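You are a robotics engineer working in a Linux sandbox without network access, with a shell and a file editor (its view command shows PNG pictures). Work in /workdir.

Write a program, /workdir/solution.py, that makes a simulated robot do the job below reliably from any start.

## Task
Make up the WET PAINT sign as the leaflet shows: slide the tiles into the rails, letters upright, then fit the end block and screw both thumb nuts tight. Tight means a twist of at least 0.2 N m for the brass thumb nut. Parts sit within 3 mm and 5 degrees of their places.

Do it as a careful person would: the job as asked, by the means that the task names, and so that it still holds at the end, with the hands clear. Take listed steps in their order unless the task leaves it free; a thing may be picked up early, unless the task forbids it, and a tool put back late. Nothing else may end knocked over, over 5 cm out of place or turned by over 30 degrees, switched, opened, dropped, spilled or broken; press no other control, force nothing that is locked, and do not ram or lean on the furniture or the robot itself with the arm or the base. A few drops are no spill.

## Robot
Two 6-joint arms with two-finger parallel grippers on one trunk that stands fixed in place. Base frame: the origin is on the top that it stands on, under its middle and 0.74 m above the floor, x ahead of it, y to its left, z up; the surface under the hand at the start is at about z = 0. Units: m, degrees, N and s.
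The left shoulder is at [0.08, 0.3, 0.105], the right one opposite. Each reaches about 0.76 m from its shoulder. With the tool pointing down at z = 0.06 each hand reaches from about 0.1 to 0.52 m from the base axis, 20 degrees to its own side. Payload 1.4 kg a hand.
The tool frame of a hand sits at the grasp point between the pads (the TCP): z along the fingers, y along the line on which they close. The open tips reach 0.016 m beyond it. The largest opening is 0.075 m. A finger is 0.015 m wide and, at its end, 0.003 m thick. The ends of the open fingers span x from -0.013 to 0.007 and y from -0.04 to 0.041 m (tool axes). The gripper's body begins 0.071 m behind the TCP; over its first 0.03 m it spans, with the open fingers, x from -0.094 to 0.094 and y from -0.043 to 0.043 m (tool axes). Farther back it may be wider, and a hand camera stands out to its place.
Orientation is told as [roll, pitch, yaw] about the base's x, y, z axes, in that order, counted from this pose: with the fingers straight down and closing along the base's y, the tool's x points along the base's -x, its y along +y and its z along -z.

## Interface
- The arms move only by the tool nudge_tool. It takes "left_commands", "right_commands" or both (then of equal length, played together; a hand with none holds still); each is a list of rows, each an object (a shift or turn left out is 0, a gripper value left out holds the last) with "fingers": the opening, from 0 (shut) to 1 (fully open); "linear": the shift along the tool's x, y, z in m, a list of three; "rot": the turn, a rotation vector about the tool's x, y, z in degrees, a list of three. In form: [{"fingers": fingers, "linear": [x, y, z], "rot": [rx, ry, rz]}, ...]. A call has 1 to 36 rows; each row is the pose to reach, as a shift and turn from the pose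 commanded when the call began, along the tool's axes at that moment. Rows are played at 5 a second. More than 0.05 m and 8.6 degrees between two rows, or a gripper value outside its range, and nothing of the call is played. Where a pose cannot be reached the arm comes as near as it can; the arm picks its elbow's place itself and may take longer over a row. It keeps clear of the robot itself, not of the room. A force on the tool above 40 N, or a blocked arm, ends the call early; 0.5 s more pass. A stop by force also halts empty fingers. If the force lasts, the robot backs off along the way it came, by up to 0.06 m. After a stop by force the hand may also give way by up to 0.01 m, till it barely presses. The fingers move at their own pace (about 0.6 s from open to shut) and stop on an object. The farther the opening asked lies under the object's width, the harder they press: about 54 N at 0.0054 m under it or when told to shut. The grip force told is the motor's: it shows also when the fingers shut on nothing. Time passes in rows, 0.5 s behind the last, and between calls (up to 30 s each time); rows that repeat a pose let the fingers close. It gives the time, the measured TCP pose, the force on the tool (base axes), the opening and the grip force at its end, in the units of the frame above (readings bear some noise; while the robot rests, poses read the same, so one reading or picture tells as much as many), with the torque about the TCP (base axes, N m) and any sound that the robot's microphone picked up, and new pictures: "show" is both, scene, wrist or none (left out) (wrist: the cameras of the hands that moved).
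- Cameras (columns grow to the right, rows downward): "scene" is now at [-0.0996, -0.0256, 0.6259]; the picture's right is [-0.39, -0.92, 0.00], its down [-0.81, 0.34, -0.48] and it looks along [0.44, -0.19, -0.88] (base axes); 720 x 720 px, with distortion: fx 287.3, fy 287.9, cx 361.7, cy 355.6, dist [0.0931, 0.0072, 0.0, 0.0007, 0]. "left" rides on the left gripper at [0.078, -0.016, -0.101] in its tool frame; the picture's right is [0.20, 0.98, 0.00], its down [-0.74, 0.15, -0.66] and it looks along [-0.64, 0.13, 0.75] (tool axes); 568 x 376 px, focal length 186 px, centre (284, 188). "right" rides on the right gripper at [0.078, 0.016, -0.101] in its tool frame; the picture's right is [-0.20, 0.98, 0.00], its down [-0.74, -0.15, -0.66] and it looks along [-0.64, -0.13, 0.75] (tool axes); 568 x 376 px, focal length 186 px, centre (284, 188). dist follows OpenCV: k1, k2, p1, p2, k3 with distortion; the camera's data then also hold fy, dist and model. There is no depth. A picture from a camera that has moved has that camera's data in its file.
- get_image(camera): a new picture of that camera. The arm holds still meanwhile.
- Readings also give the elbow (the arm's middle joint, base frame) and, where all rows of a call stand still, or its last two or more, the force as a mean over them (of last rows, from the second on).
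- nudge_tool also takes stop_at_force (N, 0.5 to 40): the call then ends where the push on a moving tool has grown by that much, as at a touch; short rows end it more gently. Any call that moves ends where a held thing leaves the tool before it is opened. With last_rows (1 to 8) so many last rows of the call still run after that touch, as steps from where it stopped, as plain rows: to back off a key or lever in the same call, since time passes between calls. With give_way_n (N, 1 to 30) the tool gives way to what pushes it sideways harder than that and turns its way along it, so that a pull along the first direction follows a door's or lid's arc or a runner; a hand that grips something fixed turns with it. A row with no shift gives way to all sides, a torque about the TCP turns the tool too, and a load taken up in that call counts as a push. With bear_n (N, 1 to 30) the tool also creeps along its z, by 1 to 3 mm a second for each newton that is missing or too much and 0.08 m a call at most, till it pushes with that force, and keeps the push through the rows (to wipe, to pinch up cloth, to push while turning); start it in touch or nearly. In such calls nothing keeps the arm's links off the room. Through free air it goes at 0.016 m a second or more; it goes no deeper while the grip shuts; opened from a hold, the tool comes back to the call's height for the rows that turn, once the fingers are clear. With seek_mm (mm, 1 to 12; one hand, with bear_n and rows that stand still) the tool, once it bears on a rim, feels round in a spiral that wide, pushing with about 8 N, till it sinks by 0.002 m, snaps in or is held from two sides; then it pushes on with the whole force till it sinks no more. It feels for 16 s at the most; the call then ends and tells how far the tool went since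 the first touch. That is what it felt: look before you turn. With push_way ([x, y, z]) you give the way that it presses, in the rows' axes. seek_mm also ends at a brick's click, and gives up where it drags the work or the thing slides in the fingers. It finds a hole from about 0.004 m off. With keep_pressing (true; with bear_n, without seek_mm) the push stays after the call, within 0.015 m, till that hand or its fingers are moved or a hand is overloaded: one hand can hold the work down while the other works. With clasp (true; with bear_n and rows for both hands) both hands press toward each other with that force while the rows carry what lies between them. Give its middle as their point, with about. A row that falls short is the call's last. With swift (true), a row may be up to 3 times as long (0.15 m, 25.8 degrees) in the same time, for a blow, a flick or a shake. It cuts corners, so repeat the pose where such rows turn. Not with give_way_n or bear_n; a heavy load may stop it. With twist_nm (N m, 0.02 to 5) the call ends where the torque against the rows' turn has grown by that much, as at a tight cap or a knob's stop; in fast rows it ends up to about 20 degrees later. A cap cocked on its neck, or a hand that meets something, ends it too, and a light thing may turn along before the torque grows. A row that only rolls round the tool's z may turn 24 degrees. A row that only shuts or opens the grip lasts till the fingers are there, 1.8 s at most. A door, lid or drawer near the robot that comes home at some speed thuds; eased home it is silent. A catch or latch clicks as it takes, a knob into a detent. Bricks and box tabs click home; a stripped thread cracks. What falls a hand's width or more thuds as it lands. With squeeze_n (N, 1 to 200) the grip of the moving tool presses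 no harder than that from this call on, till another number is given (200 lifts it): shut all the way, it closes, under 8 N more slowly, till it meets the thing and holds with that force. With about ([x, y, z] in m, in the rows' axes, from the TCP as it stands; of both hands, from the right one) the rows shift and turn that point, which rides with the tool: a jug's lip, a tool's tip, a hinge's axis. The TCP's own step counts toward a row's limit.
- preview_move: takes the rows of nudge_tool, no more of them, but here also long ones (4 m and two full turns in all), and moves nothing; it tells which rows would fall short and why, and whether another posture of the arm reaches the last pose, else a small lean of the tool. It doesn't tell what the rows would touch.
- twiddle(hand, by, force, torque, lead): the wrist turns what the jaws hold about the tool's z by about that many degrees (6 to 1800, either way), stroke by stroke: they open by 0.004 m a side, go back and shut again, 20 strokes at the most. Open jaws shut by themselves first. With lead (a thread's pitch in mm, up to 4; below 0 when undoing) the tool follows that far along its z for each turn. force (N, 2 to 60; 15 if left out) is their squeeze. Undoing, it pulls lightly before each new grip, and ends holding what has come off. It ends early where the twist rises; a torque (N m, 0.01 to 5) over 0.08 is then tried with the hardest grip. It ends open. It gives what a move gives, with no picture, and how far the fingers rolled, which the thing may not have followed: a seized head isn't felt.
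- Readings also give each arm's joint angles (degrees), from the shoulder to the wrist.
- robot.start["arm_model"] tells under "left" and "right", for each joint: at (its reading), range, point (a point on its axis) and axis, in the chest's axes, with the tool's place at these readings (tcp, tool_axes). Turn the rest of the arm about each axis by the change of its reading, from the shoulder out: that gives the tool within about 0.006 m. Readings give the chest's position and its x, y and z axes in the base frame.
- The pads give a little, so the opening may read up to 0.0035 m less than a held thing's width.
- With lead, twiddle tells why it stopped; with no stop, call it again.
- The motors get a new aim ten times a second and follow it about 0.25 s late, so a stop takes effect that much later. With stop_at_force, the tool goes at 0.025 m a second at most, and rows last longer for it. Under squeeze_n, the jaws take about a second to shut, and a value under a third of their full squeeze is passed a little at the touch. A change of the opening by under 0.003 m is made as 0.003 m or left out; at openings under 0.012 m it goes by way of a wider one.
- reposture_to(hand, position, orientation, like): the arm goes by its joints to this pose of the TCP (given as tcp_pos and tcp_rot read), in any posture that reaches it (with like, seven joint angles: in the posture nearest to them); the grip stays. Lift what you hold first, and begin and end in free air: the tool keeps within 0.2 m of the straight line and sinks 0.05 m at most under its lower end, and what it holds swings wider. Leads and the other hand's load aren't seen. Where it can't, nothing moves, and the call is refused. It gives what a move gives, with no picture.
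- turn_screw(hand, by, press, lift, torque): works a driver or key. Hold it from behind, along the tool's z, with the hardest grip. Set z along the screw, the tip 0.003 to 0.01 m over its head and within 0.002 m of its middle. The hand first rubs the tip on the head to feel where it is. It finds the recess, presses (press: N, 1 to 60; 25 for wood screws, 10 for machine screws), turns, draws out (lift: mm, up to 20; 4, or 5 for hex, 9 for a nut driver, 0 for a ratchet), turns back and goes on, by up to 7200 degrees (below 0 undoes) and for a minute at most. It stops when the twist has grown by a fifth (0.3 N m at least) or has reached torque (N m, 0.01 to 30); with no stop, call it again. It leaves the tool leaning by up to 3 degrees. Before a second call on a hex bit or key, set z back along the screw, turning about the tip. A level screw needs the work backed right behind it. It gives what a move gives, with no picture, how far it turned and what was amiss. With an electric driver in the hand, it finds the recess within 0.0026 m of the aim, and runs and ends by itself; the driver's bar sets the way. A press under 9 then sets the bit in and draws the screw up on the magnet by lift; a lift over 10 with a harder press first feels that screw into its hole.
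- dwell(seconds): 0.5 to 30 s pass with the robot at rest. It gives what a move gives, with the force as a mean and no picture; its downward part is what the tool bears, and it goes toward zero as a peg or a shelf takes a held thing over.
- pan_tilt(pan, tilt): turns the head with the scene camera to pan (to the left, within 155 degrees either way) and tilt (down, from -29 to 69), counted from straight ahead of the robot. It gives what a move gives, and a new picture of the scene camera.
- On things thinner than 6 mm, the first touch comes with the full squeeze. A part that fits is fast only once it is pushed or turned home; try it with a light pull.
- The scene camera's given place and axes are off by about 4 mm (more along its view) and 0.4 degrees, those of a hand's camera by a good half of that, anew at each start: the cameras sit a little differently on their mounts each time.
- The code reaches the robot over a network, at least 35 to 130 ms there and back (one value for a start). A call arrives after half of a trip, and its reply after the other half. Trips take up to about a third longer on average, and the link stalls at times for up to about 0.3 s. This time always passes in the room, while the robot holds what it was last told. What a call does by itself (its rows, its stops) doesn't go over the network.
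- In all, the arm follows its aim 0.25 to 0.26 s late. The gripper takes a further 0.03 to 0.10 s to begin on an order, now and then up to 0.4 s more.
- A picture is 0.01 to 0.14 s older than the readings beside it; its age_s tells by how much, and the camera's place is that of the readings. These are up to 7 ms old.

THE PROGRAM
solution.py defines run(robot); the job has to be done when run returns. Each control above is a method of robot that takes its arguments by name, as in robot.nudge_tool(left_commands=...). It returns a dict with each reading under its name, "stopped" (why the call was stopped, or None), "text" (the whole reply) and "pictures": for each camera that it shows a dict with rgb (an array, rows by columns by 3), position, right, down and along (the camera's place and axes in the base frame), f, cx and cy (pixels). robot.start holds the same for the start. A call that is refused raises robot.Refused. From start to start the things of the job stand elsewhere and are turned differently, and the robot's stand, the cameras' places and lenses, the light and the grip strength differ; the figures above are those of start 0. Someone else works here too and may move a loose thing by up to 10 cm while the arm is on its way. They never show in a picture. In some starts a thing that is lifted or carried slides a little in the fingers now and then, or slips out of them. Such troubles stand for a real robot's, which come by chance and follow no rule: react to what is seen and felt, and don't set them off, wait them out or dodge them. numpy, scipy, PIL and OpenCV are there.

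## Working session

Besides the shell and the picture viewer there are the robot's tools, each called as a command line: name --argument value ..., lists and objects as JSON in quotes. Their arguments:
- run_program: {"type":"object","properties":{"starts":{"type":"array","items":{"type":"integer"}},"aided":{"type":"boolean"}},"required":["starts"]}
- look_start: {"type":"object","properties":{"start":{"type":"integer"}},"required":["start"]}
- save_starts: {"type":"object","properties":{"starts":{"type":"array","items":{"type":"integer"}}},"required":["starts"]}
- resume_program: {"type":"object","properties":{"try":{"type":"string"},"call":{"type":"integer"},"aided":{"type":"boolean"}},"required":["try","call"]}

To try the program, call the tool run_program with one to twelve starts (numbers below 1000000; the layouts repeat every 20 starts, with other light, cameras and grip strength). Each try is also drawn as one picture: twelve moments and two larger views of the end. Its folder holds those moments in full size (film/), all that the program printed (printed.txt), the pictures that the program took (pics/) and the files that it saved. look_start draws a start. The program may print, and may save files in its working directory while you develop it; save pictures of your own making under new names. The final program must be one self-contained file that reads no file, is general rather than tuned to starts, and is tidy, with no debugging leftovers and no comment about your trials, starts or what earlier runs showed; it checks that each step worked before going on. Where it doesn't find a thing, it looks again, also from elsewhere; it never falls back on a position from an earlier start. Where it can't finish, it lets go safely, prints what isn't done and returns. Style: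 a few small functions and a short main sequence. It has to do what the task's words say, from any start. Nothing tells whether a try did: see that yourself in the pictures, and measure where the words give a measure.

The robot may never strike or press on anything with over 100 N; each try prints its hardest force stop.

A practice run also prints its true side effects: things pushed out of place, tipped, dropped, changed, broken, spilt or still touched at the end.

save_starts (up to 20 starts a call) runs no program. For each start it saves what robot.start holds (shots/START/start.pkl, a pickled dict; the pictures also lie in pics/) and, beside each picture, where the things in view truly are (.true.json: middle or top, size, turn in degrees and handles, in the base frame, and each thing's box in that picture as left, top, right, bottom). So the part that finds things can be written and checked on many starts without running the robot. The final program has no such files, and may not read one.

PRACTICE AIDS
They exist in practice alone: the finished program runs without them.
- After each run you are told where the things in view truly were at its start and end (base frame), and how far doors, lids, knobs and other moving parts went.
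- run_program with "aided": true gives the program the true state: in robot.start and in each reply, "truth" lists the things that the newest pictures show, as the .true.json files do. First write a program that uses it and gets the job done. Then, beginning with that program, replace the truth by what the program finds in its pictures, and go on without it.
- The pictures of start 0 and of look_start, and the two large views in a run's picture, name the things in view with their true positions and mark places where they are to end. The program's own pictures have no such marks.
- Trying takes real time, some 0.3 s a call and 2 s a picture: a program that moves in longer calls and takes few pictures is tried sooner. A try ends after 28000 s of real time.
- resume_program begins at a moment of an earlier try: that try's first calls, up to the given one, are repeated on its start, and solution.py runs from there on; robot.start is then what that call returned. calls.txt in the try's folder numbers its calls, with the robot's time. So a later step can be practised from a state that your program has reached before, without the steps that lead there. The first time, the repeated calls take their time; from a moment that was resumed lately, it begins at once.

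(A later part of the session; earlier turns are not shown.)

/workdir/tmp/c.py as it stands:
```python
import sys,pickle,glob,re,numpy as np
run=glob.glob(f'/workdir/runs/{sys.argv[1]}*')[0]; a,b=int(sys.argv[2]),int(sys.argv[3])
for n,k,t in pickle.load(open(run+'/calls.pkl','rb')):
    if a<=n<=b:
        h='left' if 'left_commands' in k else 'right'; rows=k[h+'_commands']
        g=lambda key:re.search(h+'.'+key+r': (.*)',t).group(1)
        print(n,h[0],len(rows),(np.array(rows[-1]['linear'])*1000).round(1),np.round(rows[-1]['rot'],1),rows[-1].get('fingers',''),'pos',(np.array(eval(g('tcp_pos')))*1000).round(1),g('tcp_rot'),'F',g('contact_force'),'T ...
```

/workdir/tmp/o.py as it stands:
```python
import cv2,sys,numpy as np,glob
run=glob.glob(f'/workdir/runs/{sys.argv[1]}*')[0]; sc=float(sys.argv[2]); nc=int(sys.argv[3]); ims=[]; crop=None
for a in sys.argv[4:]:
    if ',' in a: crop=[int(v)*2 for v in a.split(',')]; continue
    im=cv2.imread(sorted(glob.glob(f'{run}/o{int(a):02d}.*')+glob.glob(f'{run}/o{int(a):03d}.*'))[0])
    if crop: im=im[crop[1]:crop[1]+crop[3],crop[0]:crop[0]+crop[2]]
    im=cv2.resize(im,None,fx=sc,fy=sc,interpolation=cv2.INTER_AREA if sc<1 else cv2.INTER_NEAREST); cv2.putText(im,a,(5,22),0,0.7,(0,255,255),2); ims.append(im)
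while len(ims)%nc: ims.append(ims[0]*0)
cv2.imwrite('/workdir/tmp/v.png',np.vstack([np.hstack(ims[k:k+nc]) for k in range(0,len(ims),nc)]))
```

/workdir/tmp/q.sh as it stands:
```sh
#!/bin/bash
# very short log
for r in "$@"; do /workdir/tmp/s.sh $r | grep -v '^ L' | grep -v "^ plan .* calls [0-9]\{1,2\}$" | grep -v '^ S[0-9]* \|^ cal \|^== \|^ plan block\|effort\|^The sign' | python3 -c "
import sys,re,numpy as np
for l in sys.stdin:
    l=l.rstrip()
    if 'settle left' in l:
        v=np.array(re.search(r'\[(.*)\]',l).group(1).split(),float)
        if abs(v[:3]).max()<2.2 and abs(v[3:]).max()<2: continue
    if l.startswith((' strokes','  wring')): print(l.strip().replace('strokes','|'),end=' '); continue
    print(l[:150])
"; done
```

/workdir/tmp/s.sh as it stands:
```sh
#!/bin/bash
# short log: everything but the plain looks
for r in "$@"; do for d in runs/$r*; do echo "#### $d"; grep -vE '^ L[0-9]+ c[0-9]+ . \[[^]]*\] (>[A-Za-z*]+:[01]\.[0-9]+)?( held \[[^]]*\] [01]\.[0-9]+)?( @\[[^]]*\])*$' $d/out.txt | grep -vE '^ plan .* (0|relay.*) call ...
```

run_program --starts '[147,168,158,169,151,142,141,152]'

```text
start 147: the program ran to its end; ended at 1907 s after 1051 calls; force stops 0; side effects: none; picture: runs/037_start147/film.png
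truly, at the start (base frame, m): railed sign board middle [0.253, -0.006, 0.019], turned -161.0 degrees; diamond tile middle [0.35, 0.264, 0.011], turned -94.0 degrees; letter w tile middle [0.378, -0.375, 0.011], turned -95.0 degrees; letter e tile middle [0.27, 0.359, 0.011], turned -94.0 degrees; letter t tile middle [0.179, 0.275, 0.011], turned -94.0 degrees; diamond tile middle [0.286, -0.442, 0.011], turned -95.0 degrees; letter p tile middle [0.184, 0.365, 0.011], turned -94.0 degrees; letter a tile middle [0.371, -0.449, 0.011], turned -95.0 degrees; letter i tile middle [0.356, 0.354, 0.011], turned -94.0 degrees; letter n tile middle [0.264, 0.27, 0.011], turned -94.0 degrees; letter t tile middle [0.293, -0.367, 0.011], turned -95.0 degrees; end block middle [0.309, -0.521, 0.01], turned -95.0 degrees; brass thumb nut middle [0.206, -0.232, 0.007], turned -95.0 degrees; tile tray middle [0.267, 0.314, 0.007], turned -94.0 degrees; wet paint sign leaflet middle [0.554, -0.183, 0.133], turned -91.0 degrees; end block tray middle [0.286, -0.445, 0.007], turned -95.0 degrees
truly, at the end (base frame, m): railed sign board middle [0.251, -0.005, 0.019], turned -162.0 degrees; diamond tile middle [0.347, -0.012, 0.021], turned -162.0 degrees; letter w tile middle [0.305, -0.026, 0.021], turned -162.0 degrees; letter e tile middle [0.263, -0.039, 0.021], turned -162.0 degrees; letter t tile middle [0.221, -0.053, 0.021], turned -162.0 degrees; diamond tile middle [0.179, -0.066, 0.021], turned -162.0 degrees; letter p tile middle [0.325, 0.057, 0.021], turned -162.0 degrees; letter a tile middle [0.283, 0.043, 0.021], turned -162.0 degrees; letter i tile middle [0.241, 0.03, 0.021], turned -162.0 degrees; letter n tile middle [0.199, 0.016, 0.021], turned -162.0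 degrees; letter t tile middle [0.157, 0.002, 0.021], turned -162.0 degrees; end block middle [0.12, -0.046, 0.02], turned 18.0 degrees; brass thumb nut middle [0.098, 0.023, 0.033], turned -47.0 degrees; brass thumb nut middle [0.144, -0.117, 0.033], turned -107.0 degrees; orange t-shirt middle [0.247, -0.69, 0.035], its own corners (two of the hem, then the upper outer ends) [[0.166, -0.685, 0.002], [0.242, -0.667, 0.001], [0.263, -0.788, 0.001], [0.186, -0.617, 0.003]], the middle of its top edge [0.339, -0.743, 0.002], 17% lying open; end block tray middle [0.286, -0.445, 0.007], turned -95.0 degrees

start 168: the program ran to its end; ended at 1558 s after 827 calls; force stops 0; side effects: none; picture: runs/037_start168/film.png
truly, at the start (base frame, m): railed sign board middle [0.262, -0.098, 0.019], turned 174.0 degrees; diamond tile middle [0.426, 0.102, 0.011], turned -93.0 degrees; letter w tile middle [0.401, -0.38, 0.011], turned -86.0 degrees; letter e tile middle [0.344, 0.196, 0.011], turned -93.0 degrees; letter t tile middle [0.254, 0.11, 0.011], turned -93.0 degrees; diamond tile middle [0.32, -0.461, 0.011], turned -86.0 degrees; letter p tile middle [0.258, 0.2, 0.011], turned -93.0 degrees; letter a tile middle [0.406, -0.455, 0.011], turned -86.0 degrees; letter i tile middle [0.43, 0.192, 0.011], turned -93.0 degrees; letter n tile middle [0.34, 0.106, 0.011], turned -93.0 degrees; letter t tile middle [0.315, -0.386, 0.011], turned -86.0 degrees; end block middle [0.355, -0.536, 0.01], turned -86.0 degrees; brass thumb nut middle [0.211, -0.399, 0.011], turned 118.0 degrees; brass thumb nut middle [0.23, -0.47, 0.011], turned 94.0 degrees; end block tray middle [0.32, -0.464, 0.007], turned -86.0 degrees; tile tray middle [0.342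, 0.151, 0.007], turned -93.0 degrees
truly, at the end (base frame, m): railed sign board middle [0.262, -0.1, 0.019], turned 175.0 degrees; diamond tile middle [0.347, -0.144, 0.021], turned 175.0 degrees; letter w tile middle [0.303, -0.14, 0.021], turned 175.0 degrees; letter e tile middle [0.259, -0.136, 0.021], turned 175.0 degrees; letter t tile middle [0.216, -0.133, 0.021], turned 175.0 degrees; diamond tile middle [0.172, -0.129, 0.021], turned 175.0 degrees; letter p tile middle [0.353, -0.072, 0.021], turned 175.0 degrees; letter a tile middle [0.309, -0.068, 0.021], turned 175.0 degrees; letter i tile middle [0.265, -0.064, 0.021], turned 175.0 degrees; letter n tile middle [0.221, -0.061, 0.021], turned 175.0 degrees; letter t tile middle [0.178, -0.057, 0.021], turned 175.0 degrees; end block middle [0.125, -0.089, 0.02], turned -5.0 degrees; brass thumb nut middle [0.12, -0.163, 0.033], turned 85.0 degrees; brass thumb nut middle [0.131, -0.016, 0.033], turned 179.0 degrees; end block tray middle [0.32, -0.464, 0.007], turned -86.0 degrees; orange t-shirt middle [0.297, -0.74, 0.035], its own corners (two of the hem, then the upper outer ends) [[0.216, -0.735, 0.002], [0.292, -0.717, 0.001], [0.313, -0.838, 0.001], [0.236, -0.667, 0.003]], the middle of its top edge [0.389, -0.793, 0.002], 17% lying open

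start 158: the program ran to its end; ended at 1564 s after 820 calls; force stops 0; side effects: none; picture: runs/037_start158/film.png
truly, at the start (base frame, m): railed sign board middle [0.304, -0.09, 0.019], turned -177.0 degrees; diamond tile middle [0.431, 0.143, 0.011], turned -101.0 degrees; letter w tile middle [0.396, -0.355, 0.011], turned -86.0 degrees; letter e tile middle [0.363, 0.248, 0.011], turned -101.0 degrees; letter t tile middle [0.262, 0.175, 0.011], turned -101.0 degrees; diamond tile middle [0.316, -0.436, 0.011], turned -86.0 degrees; letter p tile middle [0.279, 0.264, 0.011], turned -101.0 degrees; letter a tile middle [0.402, -0.429, 0.011], turned -86.0 degrees; letter i tile middle [0.448, 0.231, 0.011], turned -101.0 degrees; letter n tile middle [0.346, 0.159, 0.011], turned -101.0 degrees; letter t tile middle [0.31, -0.361, 0.011], turned -86.0 degrees; end block middle [0.352, -0.51, 0.01], turned -86.0 degrees; brass thumb nut middle [0.198, -0.237, 0.007], turned -118.0 degrees; tile tray middle [0.355, 0.203, 0.007], turned -101.0 degrees; end block tray middle [0.316, -0.439, 0.007], turned -86.0 degrees; wet paint sign leaflet middle [0.629, -0.146, 0.133], turned -91.0 degrees
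truly, at the end (base frame, m): railed sign board middle [0.302, -0.091, 0.019], turned -177.0 degrees; diamond tile middle [0.393, -0.122, 0.021], turned -177.0 degrees; letter w tile middle [0.349, -0.124, 0.021], turned -177.0 degrees; letter e tile middle [0.305, -0.127, 0.021], turned -177.0 degrees; letter t tile middle [0.261, -0.129, 0.021], turned -177.0 degrees; diamond tile middle [0.217, -0.131, 0.021], turned -177.0 degrees; letter p tile middle [0.389, -0.05, 0.021], turned -177.0 degrees; letter a tile middle [0.345, -0.052, 0.021], turned -177.0 degrees; letter i tile middle [0.301, -0.055, 0.021], turned -177.0 degrees; letter n tile middle [0.257, -0.057, 0.021], turned -177.0 degrees; letter t tile middle [0.213, -0.06, 0.021], turned -177.0 degrees; end block middle [0.166, -0.097, 0.02], turned 3.0 degrees; brass thumb nut middle [0.17, -0.172, 0.033], turned -146.0 degrees; brass thumb nut middle [0.162, -0.024, 0.033], turned -107.0 degrees; orange t-shirt middle [0.297, -0.74, 0.035], its own corners (two of the hem, then the upper outer ends) [[0.216, -0.735, 0.002], [0.292, -0.717, 0.001], [0.313, -0.838, 0.001], [0.236, -0.667, 0.003]], the middle of its top edge [0.389, -0.793, 0.002], 17% lying open; end block tray middle [0.316, -0.439, 0.007], turned -86.0 degrees

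start 169: the program ran to its end; ended at 1880 s after 1007 calls; force stops 0; side effects: none; picture: runs/037_start169/film.png
truly, at the start (base frame, m): railed sign board middle [0.279, 0.121, 0.019], turned -5.0 degrees; diamond tile middle [0.437, 0.405, 0.011], turned -81.0 degrees; letter w tile middle [0.465, -0.187, 0.011], turned -85.0 degrees; letter e tile middle [0.338, 0.481, 0.011], turned -81.0 degrees; letter t tile middle [0.267, 0.379, 0.011], turned -81.0 degrees; diamond tile middle [0.386, -0.269, 0.011], turned -85.0 degrees; letter p tile middle [0.253, 0.467, 0.011], turned -81.0 degrees; letter a tile middle [0.471, -0.262, 0.011], turned -85.0 degrees; letter i tile middle [0.423, 0.494, 0.011], turned -81.0 degrees; letter n tile middle [0.352, 0.392, 0.011], turned -81.0 degrees; letter t tile middle [0.38, -0.194, 0.011], turned -85.0 degrees; end block middle [0.421, -0.343, 0.01], turned -85.0 degrees; brass thumb nut middle [0.267, -0.191, 0.011], turned -125.0 degrees; brass thumb nut middle [0.12, -0.132, 0.007], turned -35.0 degrees; end block tray middle [0.386, -0.272, 0.007], turned -85.0 degrees; tile tray middle [0.345, 0.436, 0.007], turned -81.0 degrees
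truly, at the end (base frame, m): railed sign board middle [0.277, 0.122, 0.019], turned -4.0 degrees; diamond tile middle [0.191, 0.165, 0.021], turned -4.0 degrees; letter w tile middle [0.235, 0.162, 0.021], turned -4.0 degrees; letter e tile middle [0.279, 0.158, 0.021], turned -4.0 degrees; letter t tile middle [0.362, 0.079, 0.021], turned -4.0 degrees; diamond tile middle [0.367, 0.151, 0.021], turned -4.0 degrees; letter p tile middle [0.186, 0.093, 0.021], turned -4.0 degrees; letter a tile middle [0.23, 0.09, 0.021], turned -4.0 degrees; letter i tile middle [0.274, 0.086, 0.021], turned -4.0 degrees; letter n tile middle [0.318, 0.083, 0.021], turned -4.0 degrees; letter t tile middle [0.323, 0.154, 0.021], turned -4.0 degrees; end block middle [0.414, 0.111, 0.02], turned -5.0 degrees; brass thumb nut middle [0.419, 0.186, 0.033], turned 21.0 degrees; brass thumb nut middle [0.408, 0.038, 0.033], turned -10.0 degrees; orange t-shirt middle [0.297, -0.54, 0.035], its own corners (two of the hem, then the upper outer ends) [[0.216, -0.535, 0.002], [0.292, -0.517, 0.001], [0.313, -0.638, 0.001], [0.236, -0.467, 0.003]], the middle of its top edge [0.389, -0.593, 0.002], 17% lying open; tile tray middle [0.345, 0.436, 0.007], turned -81.0 degrees

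start 151: the program ran to its end; ended at 1578 s after 852 calls; force stops 0; side effects: none; picture: runs/037_start151/film.png
truly, at the start (base frame, m): railed sign board middle [0.304, -0.133, 0.019], turned -105.0 degrees; diamond tile middle [0.443, 0.147, 0.011], turned -94.0 degrees; letter w tile middle [0.414, -0.374, 0.011], turned -84.0 degrees; letter e tile middle [0.363, 0.243, 0.011], turned -94.0 degrees; letter t tile middle [0.272, 0.159, 0.011], turned -94.0 degrees; diamond tile middle [0.337, -0.459, 0.011], turned -84.0 degrees; letter p tile middle [0.278, 0.249, 0.011], turned -94.0 degrees; letter a tile middle [0.422, -0.449, 0.011], turned -84.0 degrees; letter i tile middle [0.449, 0.237, 0.011], turned -94.0 degrees; letter n tile middle [0.358, 0.153, 0.011], turned -94.0 degrees; letter t tile middle [0.329, -0.384, 0.011], turned -84.0 degrees; end block middle [0.376, -0.532, 0.01], turned -84.0 degrees; brass thumb nut middle [0.234, -0.379, 0.011], turned 81.0 degrees; tile tray middle [0.361, 0.198, 0.007], turned -94.0 degrees; end block tray middle [0.337, -0.462, 0.007], turned -84.0 degrees; wet paint sign leaflet middle [0.631, -0.107, 0.133], turned -90.0 degrees
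truly, at the end (base frame, m): railed sign board middle [0.307, -0.135, 0.019], turned -104.0 degrees; diamond tile middle [0.322, -0.229, 0.021], turned -104.0 degrees; letter w tile middle [0.353, -0.1, 0.021], turned -104.0 degrees; letter e tile middle [0.343, -0.143, 0.021], turned -104.0 degrees; letter t tile middle [0.251, -0.211, 0.021], turned -104.0 degrees; diamond tile middle [0.363, -0.058, 0.021], turned -104.0 degrees; letter p tile middle [0.294, -0.041, 0.021], turned -104.0 degrees; letter a tile middle [0.283, -0.083, 0.021], turned -104.0 degrees; letter i tile middle [0.273, -0.126, 0.021], turned -104.0 degrees; letter n tile middle [0.262, -0.169, 0.021], turned -104.0 degrees; letter t tile middle [0.332, -0.186, 0.021], turned -104.0 degrees; end block middle [0.275, -0.269, 0.02], turned -104.0 degrees; brass thumb nut middle [0.346, -0.286, 0.033], turned 128.0 degrees; brass thumb nut middle [0.203, -0.25, 0.033], turned -60.0 degrees; orange t-shirt middle [0.297, -0.74, 0.035], its own corners (two of the hem, then the upper outer ends) [[0.216, -0.735, 0.002], [0.292, -0.717, 0.001], [0.313, -0.838, 0.001], [0.236, -0.667, 0.003]], the middle of its top edge [0.389, -0.793, 0.002], 17% lying open; end block tray middle [0.337, -0.462, 0.007], turned -84.0 degrees

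start 142: the program ran to its end; ended at 2050 s after 1754 calls; force stops 0; side effects: none; picture: runs/037_start142/film.png
truly, at the start (base frame, m): railed sign board middle [0.362, -0.144, 0.019], turned -104.0 degrees; diamond tile middle [0.45, 0.154, 0.011], turned -95.0 degrees; letter w tile middle [0.396, -0.449, 0.011], turned -76.0 degrees; letter e tile middle [0.371, 0.251, 0.011], turned -95.0 degrees; letter t tile middle [0.278, 0.169, 0.011], turned -95.0 degrees; diamond tile middle [0.331, -0.543, 0.011], turned -76.0 degrees; letter p tile middle [0.286, 0.258, 0.011], turned -95.0 degrees; letter a tile middle [0.414, -0.521, 0.011], turned -76.0 degrees; letter i tile middle [0.457, 0.244, 0.011], turned -95.0 degrees; letter n tile middle [0.364, 0.162, 0.011], turned -95.0 degrees; letter t tile middle [0.312, -0.47, 0.011], turned -76.0 degrees; end block middle [0.379, -0.61, 0.01], turned -76.0 degrees; brass thumb nut middle [0.27, -0.362, 0.007], turned -42.0 degrees; brass thumb nut middle [0.144, -0.313, 0.007], turned -163.0 degrees; tile tray middle [0.368, 0.206, 0.007], turned -95.0 degrees; end block tray middle [0.332, -0.546, 0.007], turned -76.0 degrees
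truly, at the end (base frame, m): railed sign board middle [0.363, -0.144, 0.019], turned -104.0 degrees; diamond tile middle [0.378, -0.238, 0.021], turned -104.0 degrees; letter w tile middle [0.408, -0.109, 0.021], turned -104.0 degrees; letter e tile middle [0.398, -0.152, 0.021], turned -104.0 degrees; letter t tile middle [0.308, -0.22, 0.021], turned -104.0 degrees; diamond tile middle [0.419, -0.066, 0.021], turned -104.0 degrees; letter p tile middle [0.349, -0.049, 0.021], turned -104.0 degrees; letter a tile middle [0.338, -0.092, 0.021], turned -104.0 degrees; letter i tile middle [0.328, -0.134, 0.021], turned -104.0 degrees; letter n tile middle [0.318, -0.177, 0.021], turned -104.0 degrees; letter t tile middle [0.388, -0.195, 0.021], turned -104.0 degrees; end block middle [0.331, -0.277, 0.02], turned -104.0 degrees; brass thumb nut middle [0.403, -0.294, 0.033], turned 5.0 degrees; brass thumb nut middle [0.233, -0.227, 0.007], turned -130.0 degrees; end block tray middle [0.332, -0.546, 0.007], turned -76.0 degrees; orange t-shirt middle [0.297, -0.79, 0.035], its own corners (two of the hem, then the upper outer ends) [[0.216, -0.785, 0.002], [0.292, -0.767, 0.001], [0.313, -0.888, 0.001], [0.236, -0.717, 0.003]], the middle of its top edge [0.389, -0.843, 0.002], 17% lying open

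start 141: the program ran to its end; ended at 1612 s after 810 calls; force stops 0; side effects: none; picture: runs/037_start141/film.png
truly, at the start (base frame, m): railed sign board middle [0.308, -0.21, 0.019], turned 116.0 degrees; diamond tile middle [0.452, 0.074, 0.011], turned -91.0 degrees; letter w tile middle [0.451, -0.458, 0.011], turned -90.0 degrees; letter e tile middle [0.368, 0.166, 0.011], turned -91.0 degrees; letter t tile middle [0.28, 0.077, 0.011], turned -91.0 degrees; diamond tile middle [0.365, -0.534, 0.011], turned -90.0 degrees; letter p tile middle [0.282, 0.167, 0.011], turned -91.0 degrees; letter a tile middle [0.451, -0.533, 0.011], turned -90.0 degrees; letter i tile middle [0.454, 0.164, 0.011], turned -91.0 degrees; letter n tile middle [0.366, 0.076, 0.011], turned -91.0 degrees; letter t tile middle [0.365, -0.459, 0.011], turned -90.0 degrees; end block middle [0.395, -0.611, 0.01], turned -90.0 degrees; brass thumb nut middle [0.299, -0.514, 0.011], turned -6.0 degrees; brass thumb nut middle [0.123, -0.431, 0.007], turned 46.0 degrees; end block tray middle [0.365, -0.537, 0.007], turned -90.0 degrees; tile tray middle [0.367, 0.121, 0.007], turned -91.0 degrees
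truly, at the end (base frame, m): railed sign board middle [0.309, -0.209, 0.019], turned 116.0 degrees; diamond tile middle [0.315, -0.304, 0.021], turned 116.0 degrees; letter w tile middle [0.296, -0.265, 0.021], turned 116.0 degrees; letter e tile middle [0.277, -0.225, 0.021], turned 116.0 degrees; letter t tile middle [0.258, -0.185, 0.021], turned 116.0 degrees; diamond tile middle [0.239, -0.146, 0.021], turned 116.0 degrees; letter p tile middle [0.38, -0.273, 0.021], turned 116.0 degrees; letter a tile middle [0.361, -0.234, 0.021], turned 115.0 degrees; letter i tile middle [0.342, -0.194, 0.021], turned 115.0 degrees; letter n tile middle [0.323, -0.154, 0.021], turned 115.0 degrees; letter t tile middle [0.304, -0.114, 0.021], turned 115.0 degrees; end block middle [0.25, -0.086, 0.02], turned -65.0 degrees; brass thumb nut middle [0.183, -0.117, 0.033], turned -71.0 degrees; brass thumb nut middle [0.317, -0.054, 0.033], turned -90.0 degrees; end block tray middle [0.365, -0.537, 0.007], turned -90.0 degrees; orange t-shirt middle [0.297, -0.84, 0.035], its own corners (two of the hem, then the upper outer ends) [[0.216, -0.835, 0.002], [0.292, -0.817, 0.001], [0.313, -0.938, 0.001], [0.236, -0.767, 0.003]], the middle of its top edge [0.389, -0.893, 0.002], 17% lying open

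start 152: the program ran to its end; ended at 1486 s after 819 calls; force stops 0; side effects: none; picture: runs/037_start152/film.png
truly, at the start (base frame, m): railed sign board middle [0.357, -0.235, 0.019], turned -114.0 degrees; diamond tile middle [0.447, 0.086, 0.011], turned -96.0 degrees; letter w tile middle [0.442, -0.481, 0.011], turned -91.0 degrees; letter e tile middle [0.371, 0.185, 0.011], turned -96.0 degrees; letter t tile middle [0.276, 0.105, 0.011], turned -96.0 degrees; diamond tile middle [0.355, -0.555, 0.011], turned -91.0 degrees; letter p tile middle [0.286, 0.195, 0.011], turned -96.0 degrees; letter a tile middle [0.441, -0.556, 0.011], turned -91.0 degrees; letter i tile middle [0.457, 0.175, 0.011], turned -96.0 degrees; letter n tile middle [0.361, 0.096, 0.011], turned -96.0 degrees; letter t tile middle [0.356, -0.48, 0.011], turned -91.0 degrees; end block middle [0.384, -0.632, 0.01], turned -91.0 degrees; brass thumb nut middle [0.289, -0.488, 0.011], turned 160.0 degrees; brass thumb nut middle [0.107, -0.448, 0.007], turned 60.0 degrees; end block tray middle [0.355, -0.558, 0.007], turned -91.0 degrees; tile tray middle [0.366, 0.14, 0.007], turned -96.0 degrees
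truly, at the end (base frame, m): railed sign board middle [0.357, -0.236, 0.019], turned -114.0 degrees; diamond tile middle [0.355, -0.331, 0.021], turned -114.0 degrees; letter w tile middle [0.409, -0.21, 0.021], turned -114.0 degrees; letter e tile middle [0.391, -0.25, 0.021], turned -114.0 degrees; letter t tile middle [0.289, -0.301, 0.021], turned -114.0 degrees; diamond tile middle [0.427, -0.17, 0.021], turned -114.0 degrees; letter p tile middle [0.361, -0.14, 0.021], turned -114.0 degrees; letter a tile middle [0.343, -0.181, 0.021], turned -114.0 degrees; letter i tile middle [0.325, -0.221, 0.021], turned -114.0 degrees; letter n tile middle [0.307, -0.261, 0.021], turned -114.0 degrees; letter t tile middle [0.373, -0.29, 0.021], turned -114.0 degrees; end block middle [0.301, -0.361, 0.02], turned -114.0 degrees; brass thumb nut middle [0.369, -0.391, 0.033], turned -161.0 degrees; brass thumb nut middle [0.234, -0.331, 0.033], turned 94.0 degrees; end block tray middle [0.355, -0.558, 0.007], turned -91.0 degrees; orange t-shirt middle [0.297, -0.84, 0.035], its own corners (two of the hem, then the upper outer ends) [[0.216, -0.835, 0.002], [0.292, -0.817, 0.001], [0.313, -0.938, 0.001], [0.236, -0.767, 0.003]], the middle of its top edge [0.389, -0.893, 0.002], 17% lying open
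```

```bash
cd /workdir; tmp/q.sh 037; awk '/== a thumb nut/{n++} n>=2' runs/037_start142/out.txt | cut -c1-230
```

```text
#### runs/037_start141
| right lean 0 [  30. -168.] wring 0.29/0.09 wring 0.45/0.09 wring 0.41/0.09    settle left [ 0.5 -0.5 -7.4  0.3  0.6  0.1] 5
| right lean 0 [  30. -168.] wring 0.48/0.08 wring 0.43/0.08 END t=1612 calls 810 real 1157
#### runs/037_start142
   settle left [-2.   1.7 -3.   0.4  0.5  0.1] 4
| right lean 0 [195.  -3.] wring 0.38/0.08 wring 0.42/0.08  plan nut [ 148. -316.    0.] right turn 150 lean 24 op 42 3 calls 175
a thumb nut: the nut sits badly in the hand
 plan nut [ 147. -317.   -0.] right turn 150 lean 24 op 42 3 calls 240
a thumb nut: the nut sits badly in the hand
 plan nut [ 148. -316.   -0.] right turn 150 lean 24 op 42 3 calls 223
a thumb nut: the nut sits badly in the hand
 plan nut [ 148. -319.   -0.] right turn 120 lean 16 op 34 0 calls 172
| right lean 8 [240.  42.] a thumb nut: the fingers missed the nut
   settle left [ 0.1 -0.5 -5.2 -0.1  0.1 -0.2] 4
   settle left [ 0.1  0.4 -5.2 -0.1 -0.  -0. ] 4
a thumb nut: the right hand does not get to its place
   settle left [ 1.  -0.2 -5.  -0.1 -0.1  0.2] 4
   settle left [ 0.7 -0.1 -5.1  0.  -0.4 -0.1] 4
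a thumb nut: the right hand does not get to its place
   settle left [  0.9   0.4 -12.7   0.2  -0.3   0.3] 4
   settle left [  0.6   0.6 -12.8  -0.   -0.3   0.1] 4
a thumb nut: the right hand does not get to its place
Not done: a thumb nut and what follows it.
END t=2050 calls 1754 real 1441
#### runs/037_start147
| right lean 8 [315. 117.] wring 0.43/0.08 wring 0.45/0.08 | left lean 8 [195.  75.] wring 0.45/0.08 wring 0.47/0.08 a thumb nut: the nut is tight but not down
| left lean 16 [135. -25.] wring 0.54/0.12 wring 0.49/0.12 END t=1907 calls 1051 real 1411
#### runs/037_start151
| right lean 0 [210.  12.] wring 0.45/0.09 wring 0.41/0.09    !! call 718 ["right hand out of reach, : row 8 (row 8: the robot's body; short by 0.0 m and 5.0 degrees)"]
| right lean 8 [225.  27.] wring 0.44/0.10 wring 0.47/0.10 END t=1578 calls 852 real 1210
#### runs/037_start152
   settle left [ 0.  -0.2 -5.1  0.2 -0.   0.1] 5
   settle left [-0.7  0.5 -3.3 -0.1  0.  -0.1] 5
| right lean 0 [195.  -3.] wring 0.35/0.07 wring 0.42/0.07 | right lean 0 [195.  -3.] wring 0.45/0.07 wring 0.43/0.07 END t=1486 calls 819 real 1140
#### runs/037_start158
   settle left [-0.3 -0.8 -4.6 -0.3  0.1 -0. ] 5
| right lean 0 [315. 117.] wring 0.26/0.09 wring 0.37/0.09 wring 0.46/0.09 | right lean 8 [345. 147.] wring 0.41/0.07 wring 0.25/0.07 wring 0.33/0.07 END t=1564 calls 820 real 1141
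#### runs/037_start168
| left lean 8 [195.  -3.]    settle left [ 1.2  0.5 -2.2  0.3  0.2  0.3] 4
wring 0.44/0.10 wring 0.47/0.10 | right lean 8 [   0. -198.] wring 0.45/0.09 wring 0.50/0.09 END t=1558 calls 827 real 1125
#### runs/037_start169
the end block: the block is not where it was
   settle left [-0.3  0.1 -2.3 -0.   0.1  0.2] 5
   settle left [-0.3 -0.2 -2.6  0.1  0.1  0.1] 5
   settle left [-0.2  0.2 -4.2  0.2  0.3  0.1] 5
   settle left [-0.1  0.6 -4.6  0.2 -0.1  0.1] 5
| left lean 0 [  75. -123.] wring 0.41/0.07 wring 0.41/0.07 | left lean 0 [  75. -123.] wring 0.43/0.08 wring 0.47/0.08 END t=1880 calls 1007 real 1312
== a thumb nut t=1218 call [687]
 plan nut [ 148. -316.    0.] right turn 150 lean 24 op 42 3 calls 175
 L105 c864 r [ 0.1  0.1 -0.3 -0.  -0.2  0.1] >nut:1.00
 L106 c866 r [ 0.2 -0.  -0.1  0.   0.1 -0.1] >nut:1.00
 L107 c875 r FAIL[-0.2 -0.   0.3 -0.   0.1 -0. ] >board:0.23 held [0. 0. 0. 0. 0. 0.] 0.07 @[136.7 -75.4  47.5  90. ] @[136.7 -75.4  47.5  90. ]
a thumb nut: the nut sits badly in the hand
 L108 c880 r [ 0.3 -0.2 -0.  -0.  -0.1 -0.1]  held [ 0.5 -2.3  0.1 -0.3 -0.7 -0.1] 1.00
 S109 board[365, -147, 0]:0.95 tray:0.89 tray:0.53 nut[147, -317, 0]:0.71
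 plan nut [ 147. -317.   -0.] right turn 150 lean 24 op 42 3 calls 240
 L110 c1135 r [ 0.1  0.5  0.7  0.1 -0.3  0.1] >nut:1.00
 L111 c1137 r [-0.   0.3  0.  -0.   0.   0. ] >nut:0.96
   settle left [-0.6  0.4 -2.1 -0.1  0.  -0.1] 4
 L112 c1150 r FAIL[-0.4 -0.3 -0.4 -0.   0.2 -0. ] >board:0.41 held [0. 0. 0. 0. 0. 0.] 0.03 @[137.6 -74.9  47.2  89.9] @[137.6 -74.9  47.2  89.9]
a thumb nut: the nut sits badly in the hand
 L113 c1155 r [ 0.6 -0.1  0.6  0.  -0.3 -0.1]  held [ 0.2 -2.1 -0.3 -0.2 -0.5 -0.1] 1.00
 S114 board[368, -145, 0]:0.95 tray:0.82 tray:0.82 nut[148, -316, 0]:0.81
 plan nut [ 148. -316.   -0.] right turn 150 lean 24 op 42 3 calls 223
 L115 c1393 r [ 0.2  0.6  0.3 -0.  -0.   0.1] >nut:1.00
 L116 c1395 r [-0.   0.  -0.4 -0.  -0.  -0. ] >nut:0.93
   settle left [ 0.1  0.1 -1.7 -0.1 -0.2  0. ] 4
 L117 c1408 r FAIL[-0.5 -0.2 -0.2 -0.   0.2  0. ] >board:0.55 held [0. 0. 0. 0. 0. 0.] 0.00 @[135.8 -75.2  48.5  90. ] @[135.8 -75.2  48.5  90. ]
a thumb nut: the nut sits badly in the hand
 L118 c1413 r [ 0.7 -0.1  0.4  0.1 -0.2  0.1]  held [ 0.  -1.9 -0.1  0.  -0.6  0. ] 1.00
 S119 board[367, -146, 0]:0.96 tray:0.78 tray:0.55 nut[148, -319, 0]:0.71
 plan nut [ 148. -319.   -0.] right turn 120 lean 16 op 34 0 calls 172
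 L120 c1601 r [-0.6  0.2 -0.5 -0.1  0.2 -0.1] board:0.13 >nut:0.96
 L121 c1603 r [-0.1  0.1 -0.4  0.   0.  -0. ] board:0.07 >nut:0.96
 L122 c1612 r [ 0.7  0.2  0.4  0.1 -0.4 -0. ] >board:0.81 held [ 0.1 -1.1 -0.4 -0.1 -0.2 -0. ] 0.77 @[136.1 -70.8  49.6  -0.4] @[136.1 -70.8  49.6  -0.4]
 L123 c1614 r [-0.  -0.1  0.1 -0.  -0.   0. ] >board:0.77 held [-0.4 -0.1 -0.3  0.  -0.   0. ] 0.47 @[135.4 -73.   41.8  -0. ] @[135.4 -73.   41.8  -0. ]
 L124 c1617 r [-0.   0.5 -0.1  0.   0.   0.1] >board:0.81 held [-1.5 -0.5  1.9  0.7  0.6  0.1] 0.50 @[136.4 -73.5  37.1   0. ] @[136.4 -73.5  37.1   0. ]
   settle left [ 0.6  0.   0.6 -0.1 -0.2  0.1] 12
   settle left [-0.3  0.  -1.9  0.  -0.2  0.1] 5
 L125 c1636 r [-0.4 -0.4 -1.   0.  -0.3  0.2]  held [-0.2 -1.   0.6  0.1 -0.1  0. ] 0.70 @[136.3 -76.4  33.  -69.4] @[136.3 -76.4  33.  -69.4]
 strokes right lean 8 [240.  42.]
 L126 c1644 r [-1.4 -0.3  1.1 -0.1  0.2 -0.4] >board:0.85 @[137.4 -75.2  32.   -0.2]
a thumb nut: the fingers missed the nut
 S127 board[365, -146, 0]:0.95 tray:0.83 tray:0.53 nut[233, -228, 0]:0.67
 L128 c1656 l [0.5 3.9 2.1 1.1 2.5 1.4] >board:0.92
 L129 c1658 l [-0.4 -1.8  0.1  0.4  0.1 -0. ] 
 L130 c1660 l [ 0.1  1.7  1.7 -0.2 -0.3 -0.1] nut:0.13
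 L131 c1665 r [-0.2 -2.4  1.9 -1.  -0.8  3.2] >board:0.87
 L132 c1667 r [ 1.7 -0.1  0.6 -0.2  0.3  0.1] nut:0.31
 L133 c1669 r [-1.4 -1.7 -0.1  0.3  0.3  0.2] nut:0.04
 cal left [-0.1  0.6  0.1  1.9 -0.7  1. ] [9.4 2.1 3.7 0.3 0.1 0. ] lens [ 1.1  1.6 -0.7  0.1 -0.  -0.3] 0.96
 cal right [ 0.3  0.4 -0.2 -0.   0.9 -2.7] [ 0.3 -0.2  2.   0.1 -0.3  0.1] lens [-1.2 -0.9  3.1  0.   0.1  0.3] 0.89
 plan nut [ 232. -230.    0.] right turn 150 lean 0 op 34 0 calls 6
 L134 c1680 r [ 0.2 -1.2 -0.4  0.2 -0.   0.1] >nut:0.62
 L135 c1682 r [ 0.2 -0.3 -0.1 -0.   0.  -0. ] >nut:0.58
   settle left [ 0.1 -0.5 -5.2 -0.1  0.1 -0.2] 4
   settle left [ 0.1  0.4 -5.2 -0.1 -0.  -0. ] 4
a thumb nut: the right hand does not get to its place
 S136 board[368, -145, 0]:0.95 tray:0.86 tray:0.78 nut[235, -226, 0]:0.70
 plan nut [ 235. -226.   -0.] right turn 150 lean 0 op 34 0 calls 6
 L137 c1707 r [ 1.   1.   0.2 -0.  -0.1 -0. ] >nut:0.71
 L138 c1709 r [-0.1  0.4 -0.3 -0.   0.   0.1] >nut:0.58
   settle left [ 1.  -0.2 -5.  -0.1 -0.1  0.2] 4
   settle left [ 0.7 -0.1 -5.1  0.  -0.4 -0.1] 4
a thumb nut: the right hand does not get to its place
 S139 board[367, -146, 0]:0.95 tray:0.80 tray:0.57 nut[234, -227, 0]:0.69
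 plan nut [ 234. -227.    0.] right turn 180 lean 8 op 42 0 calls 6
 L140 c1734 r [ 0.8 -0.3 -0.1  0.  -0.1 -0.2] >nut:0.86
 L141 c1736 r [ 0.1  0.1 -0.2  0.  -0.  -0. ] >nut:0.80
   settle left [  0.9   0.4 -12.7   0.2  -0.3   0.3] 4
   settle left [  0.6   0.6 -12.8  -0.   -0.3   0.1] 4
a thumb nut: the right hand does not get to its place
Not done: a thumb nut and what follows it.
END t=2050 calls 1754 real 1441
```

```bash
cd /workdir; python3 tmp/o.py 037_start142 0.45 3 106 107 108 112 117 121 122 123 124 125 126 135
```

```text
(no output)
```

View /workdir/tmp/v.png

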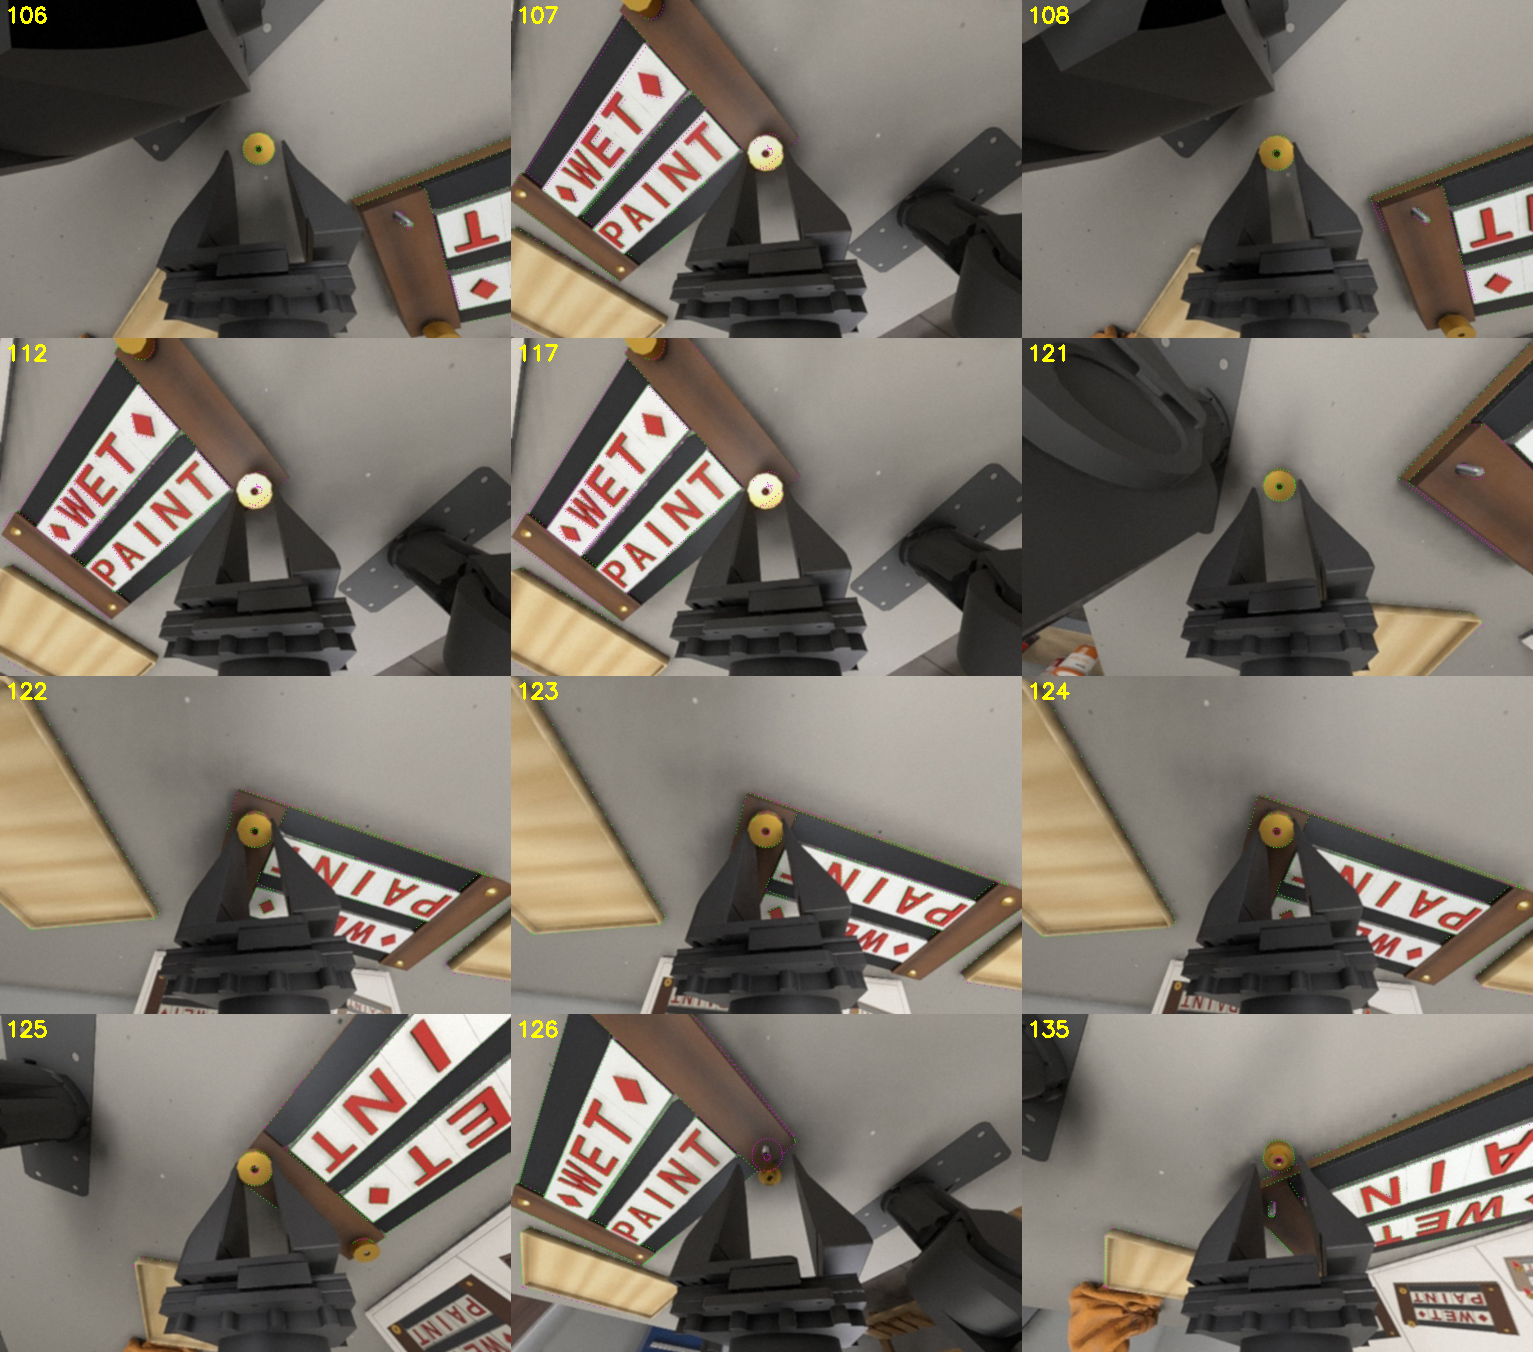

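```bash
cd /workdir; python3 tmp/o.py 037_start142 1.3 4 420,240,290,260 107 122 123 124 125 126 134 135 137 138 140 141; python3 tmp/c.py 037_start142 1612 1640 | cut -c1-200
```

```text
1613 r 1 [-0.7  1.3  9.8] [0.1 0.6 0. ]  pos [ 261.5 -256.3   60.3] [0.0, 16.2, 12.8] F [1.4, -0.3, 0.3] T [0.02, 0.1, 0.05] 0.0252
1615 r 1 [ 0.9 -1.   2.5] [0.2 0.5 0. ]  pos [ 259.8 -257.    58.3] [-0.2, 16.8, 12.7] F [-2.4, -0.5, -0.3] T [0.07, 0.04, 0.0] 0.0252
1616 r 1 [-0.1 -0.7  0.3] [ 0. -0. -0.]  pos [ 260.  -257.6   58. ] [-0.2, 16.8, 12.6] F [-0.3, 0.7, -0.3] T [0.04, 0.02, -0.02] 0.0252
1618 r 1 [ 1.8 -0.6 -1.7] [-0.6 -0.5 -0.1]  pos [ 258.8 -258.9   57.4] [-0.1, 16.9, 12.6] F [1.2, 0.7, 0.5] T [0.01, 0.01, -0.04] 0.0252
1619 r 1 [ 0.6  0.3 -2.6] [-0.5 -0.6 -0.1]  pos [ 259.1 -259.7   59.5] [0.3, 16.2, 13.1] F [0.7, -0.3, 0.0] T [-0.05, -0.01, -0.03] 0.0252
1620 r 1 [ 0.2  1.  -0.8] [-0.2  0.   0.3]  pos [ 259.4 -258.9   60.6] [0.6, 15.9, 13.0] F [-0.1, 0.1, -1.5] T [-0.03, -0.1, 0.04] 0.0252
1621 r 1 [0.3 0.4 0.3] [0.1 0.3 0.2]  pos [ 259.  -259.8   60.7] [0.4, 16.0, 12.7] F [-1.1, -0.3, -2.1] T [0.0, -0.06, 0.04] 0.0252
1622 r 1 [-0.2  1.1  0.2] [-0.1  0.2 -0.1]  pos [ 259.  -259.2   60.8] [0.4, 16.0, 12.6] F [-0.7, 0.4, -0.9] T [-0.02, -0.01, 0.03] 0.0252
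1623 r 1 [-0.1  0.6  0.3] [-0.   0.2 -0.1]  pos [ 259.  -259.2   60.8] [0.4, 16.0, 12.6] F [-0.7, -0.2, -1.1] T [0.0, -0.05, 0.03] 0.0252
1624 r 1 [-0.1  0.6  0.3] [-0.   0.2 -0.1]  pos [ 258.4 -258.9   61.5] [0.4, 16.4, 12.8] F [0.3, -0.9, -0.5] T [0.0, -0.03, 0.04] 0.0252
1625 r 1 [-0.8  0.2  0.8] [-0.1 -0.2  0. ]  pos [ 258.2 -257.6   61.1] [0.7, 16.4, 12.9] F [-0.2, -0.2, -1.4] T [-0.02, 0.02, 0.01] 0.0252
1626 r 1 [-0.6 -1.   0.5] [ 0.2 -0.2  0.1]  pos [ 258.6 -258.    60.7] [0.6, 16.4, 12.9] F [-0.7, 0.0, -0.4] T [-0.01, 0.01, 0.02] 0.0252
1627 r 1 [-0.2 -0.6  0.2] [ 0.1 -0.2  0.1]  pos [ 259.8 -258.4   60.1] [0.6, 16.2, 12.6] F [-1.3, 0.0, -1.7] T [0.0, -0.03, -0.02] 0.0252
1628 r 1 [ 0.9  0.  -0. ] [ 0.2  0.  -0.1]  pos [ 259.5 -257.9   60.2] [0.6, 16.2, 12.8] F [1.1, -0.3, -0.2] T [0.01, 0.03, 0.01] 0.0252
1629 r 1 [ 0.7 -0.5  0. ] [0.1 0.  0. ]  pos [ 258.3 -258.6   59.8] [0.6, 16.4, 12.7] F [0.3, 0.4, -0.3] T [0.01, 0.03, -0.02] 0.0252
1630 r 1 [-2.  -0.1  4.9] [ 0.1 -0.2 -0.1]  pos [ 259.  -257.9   56.1] [0.3, 16.0, 12.6] F [5.0, 0.4, 1.7] T [0.08, 0.13, 0.05] 0.0252
1631 r 1 [-0.3 -0.6  1.9] [-0.1  0.2 -0.1]  pos [ 258.9 -258.4   56. ] [0.6, 16.0, 12.9] F [1.7, 0.4, 1.7] T [0.05, 0.0, 0.03] 0.0252
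1632 r 1 [-0.5 -0.1  1.8] [0.1 0.2 0.1]  pos [ 258.9 -258.    55.6] [0.6, 16.0, 13.0] F [0.0, -0.7, 4.8] T [0.02, -0.12, 0.01] 0.0252
1633 r 1 [-0.3 -0.5  1.5] [0.1 0.2 0.2]  pos [ 258.8 -258.2   55.7] [0.5, 16.0, 12.9] F [-0.1, 0.3, 4.6] T [0.06, -0.11, -0.03] 0.0252
1634 r 1 [-0.  -0.3  0. ] [-0.   0.2  0.1]  pos [ 259.2 -258.6   55.8] [0.5, 16.4, 12.7] F [4.5, 1.6, 4.6] T [0.04, 0.01, -0.05] 0.0252
1635 r 14 [-1.7 -3.7 -2.4] [-19.7  -0.4  66.9]  pos [ 260.4 -260.7   56.3] [0.4, 16.9, -57.0] F [4.3, 0.1, 3.5] T [0.0, 0.04, 0.09] 0.0252
1637 r 1 [-0.  0.  0.] [-0.  0.  0.] 0.4426666666666667 pos [ 259.9 -260.7   56.2] [0.2, 17.0, -57.0] F [1.3, 0.6, 2.1] T [0.02, 0.05, -0.02] 0.033
1638 r 3 [ 11.    0.3 -27.6] [-0.3  0.5 -0.3]  pos [ 260.  -260.8   79.7] [0.0, 17.2, -57.0] F [0.6, 0.7, -2.5] T [0.0, -0.13, -0.07] 0.033
1640 r 1 [ 0. -0. -0.] [ 0. -0. -0.] 0.56 pos [ 260.5 -260.2   80.3] [0.2, 17.1, -56.9] F [1.2, -0.6, -0.5] T [-0.03, -0.04, -0.02] 0.0422
```

View /workdir/tmp/v.png

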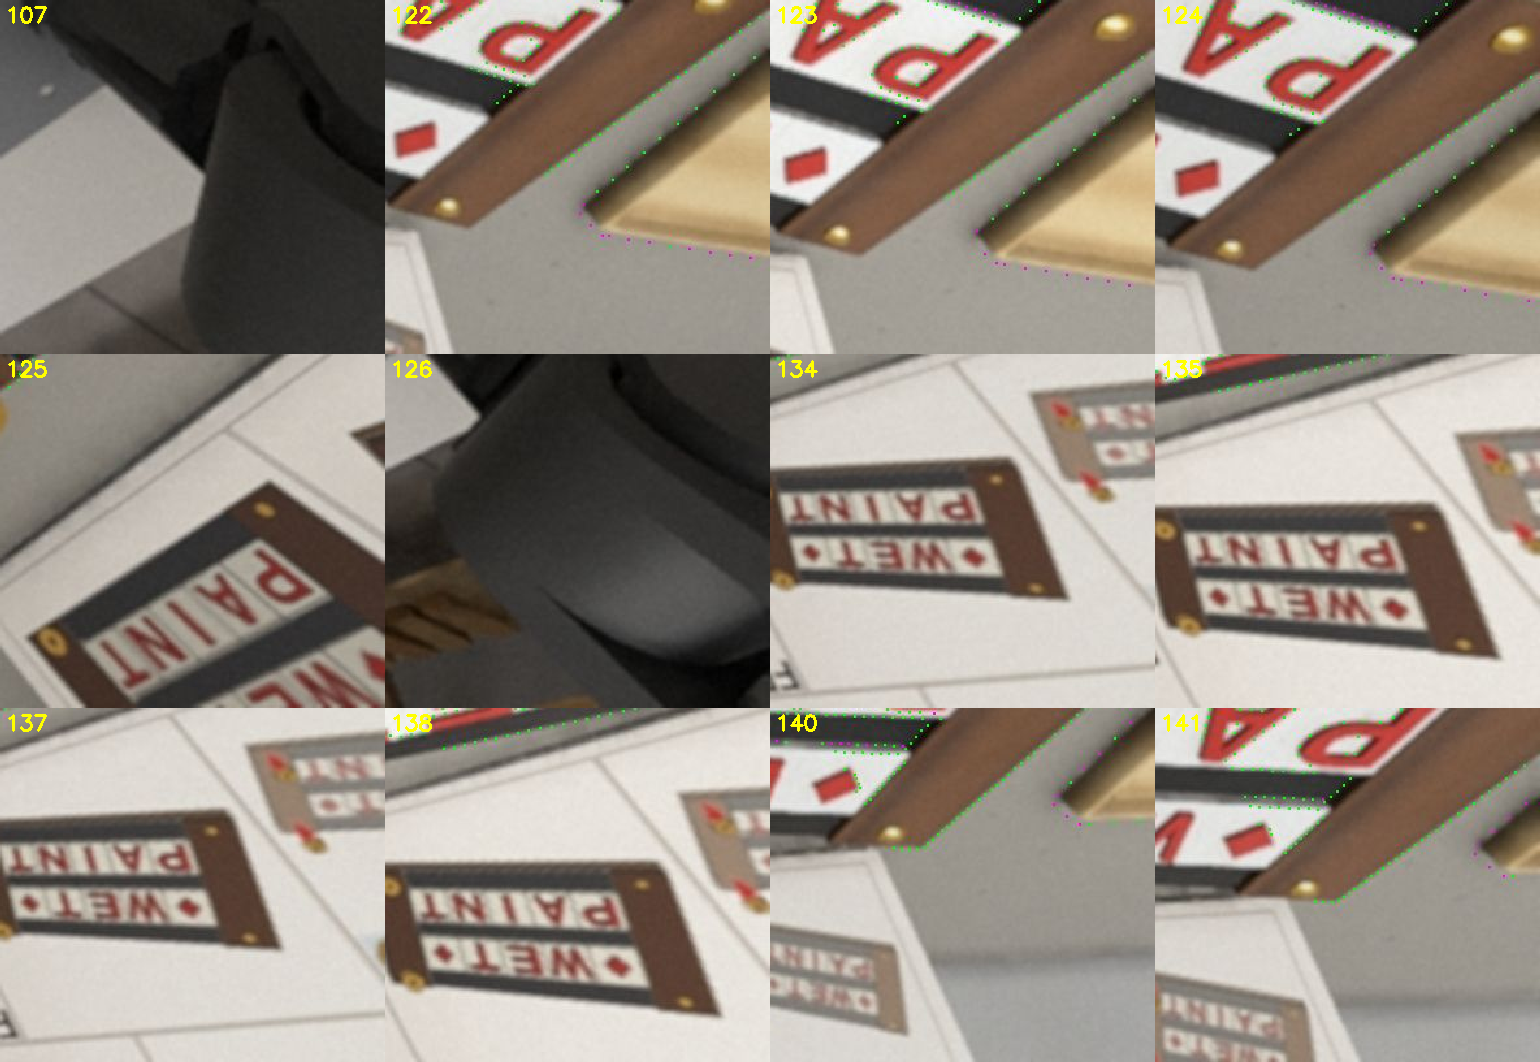

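```bash
cd /workdir; python3 tmp/o.py 037_start142 1.6 4 230,125,110,100 107 122 123 124 125 126 134 135 137 138 140 141
```

```text
(no output)
```

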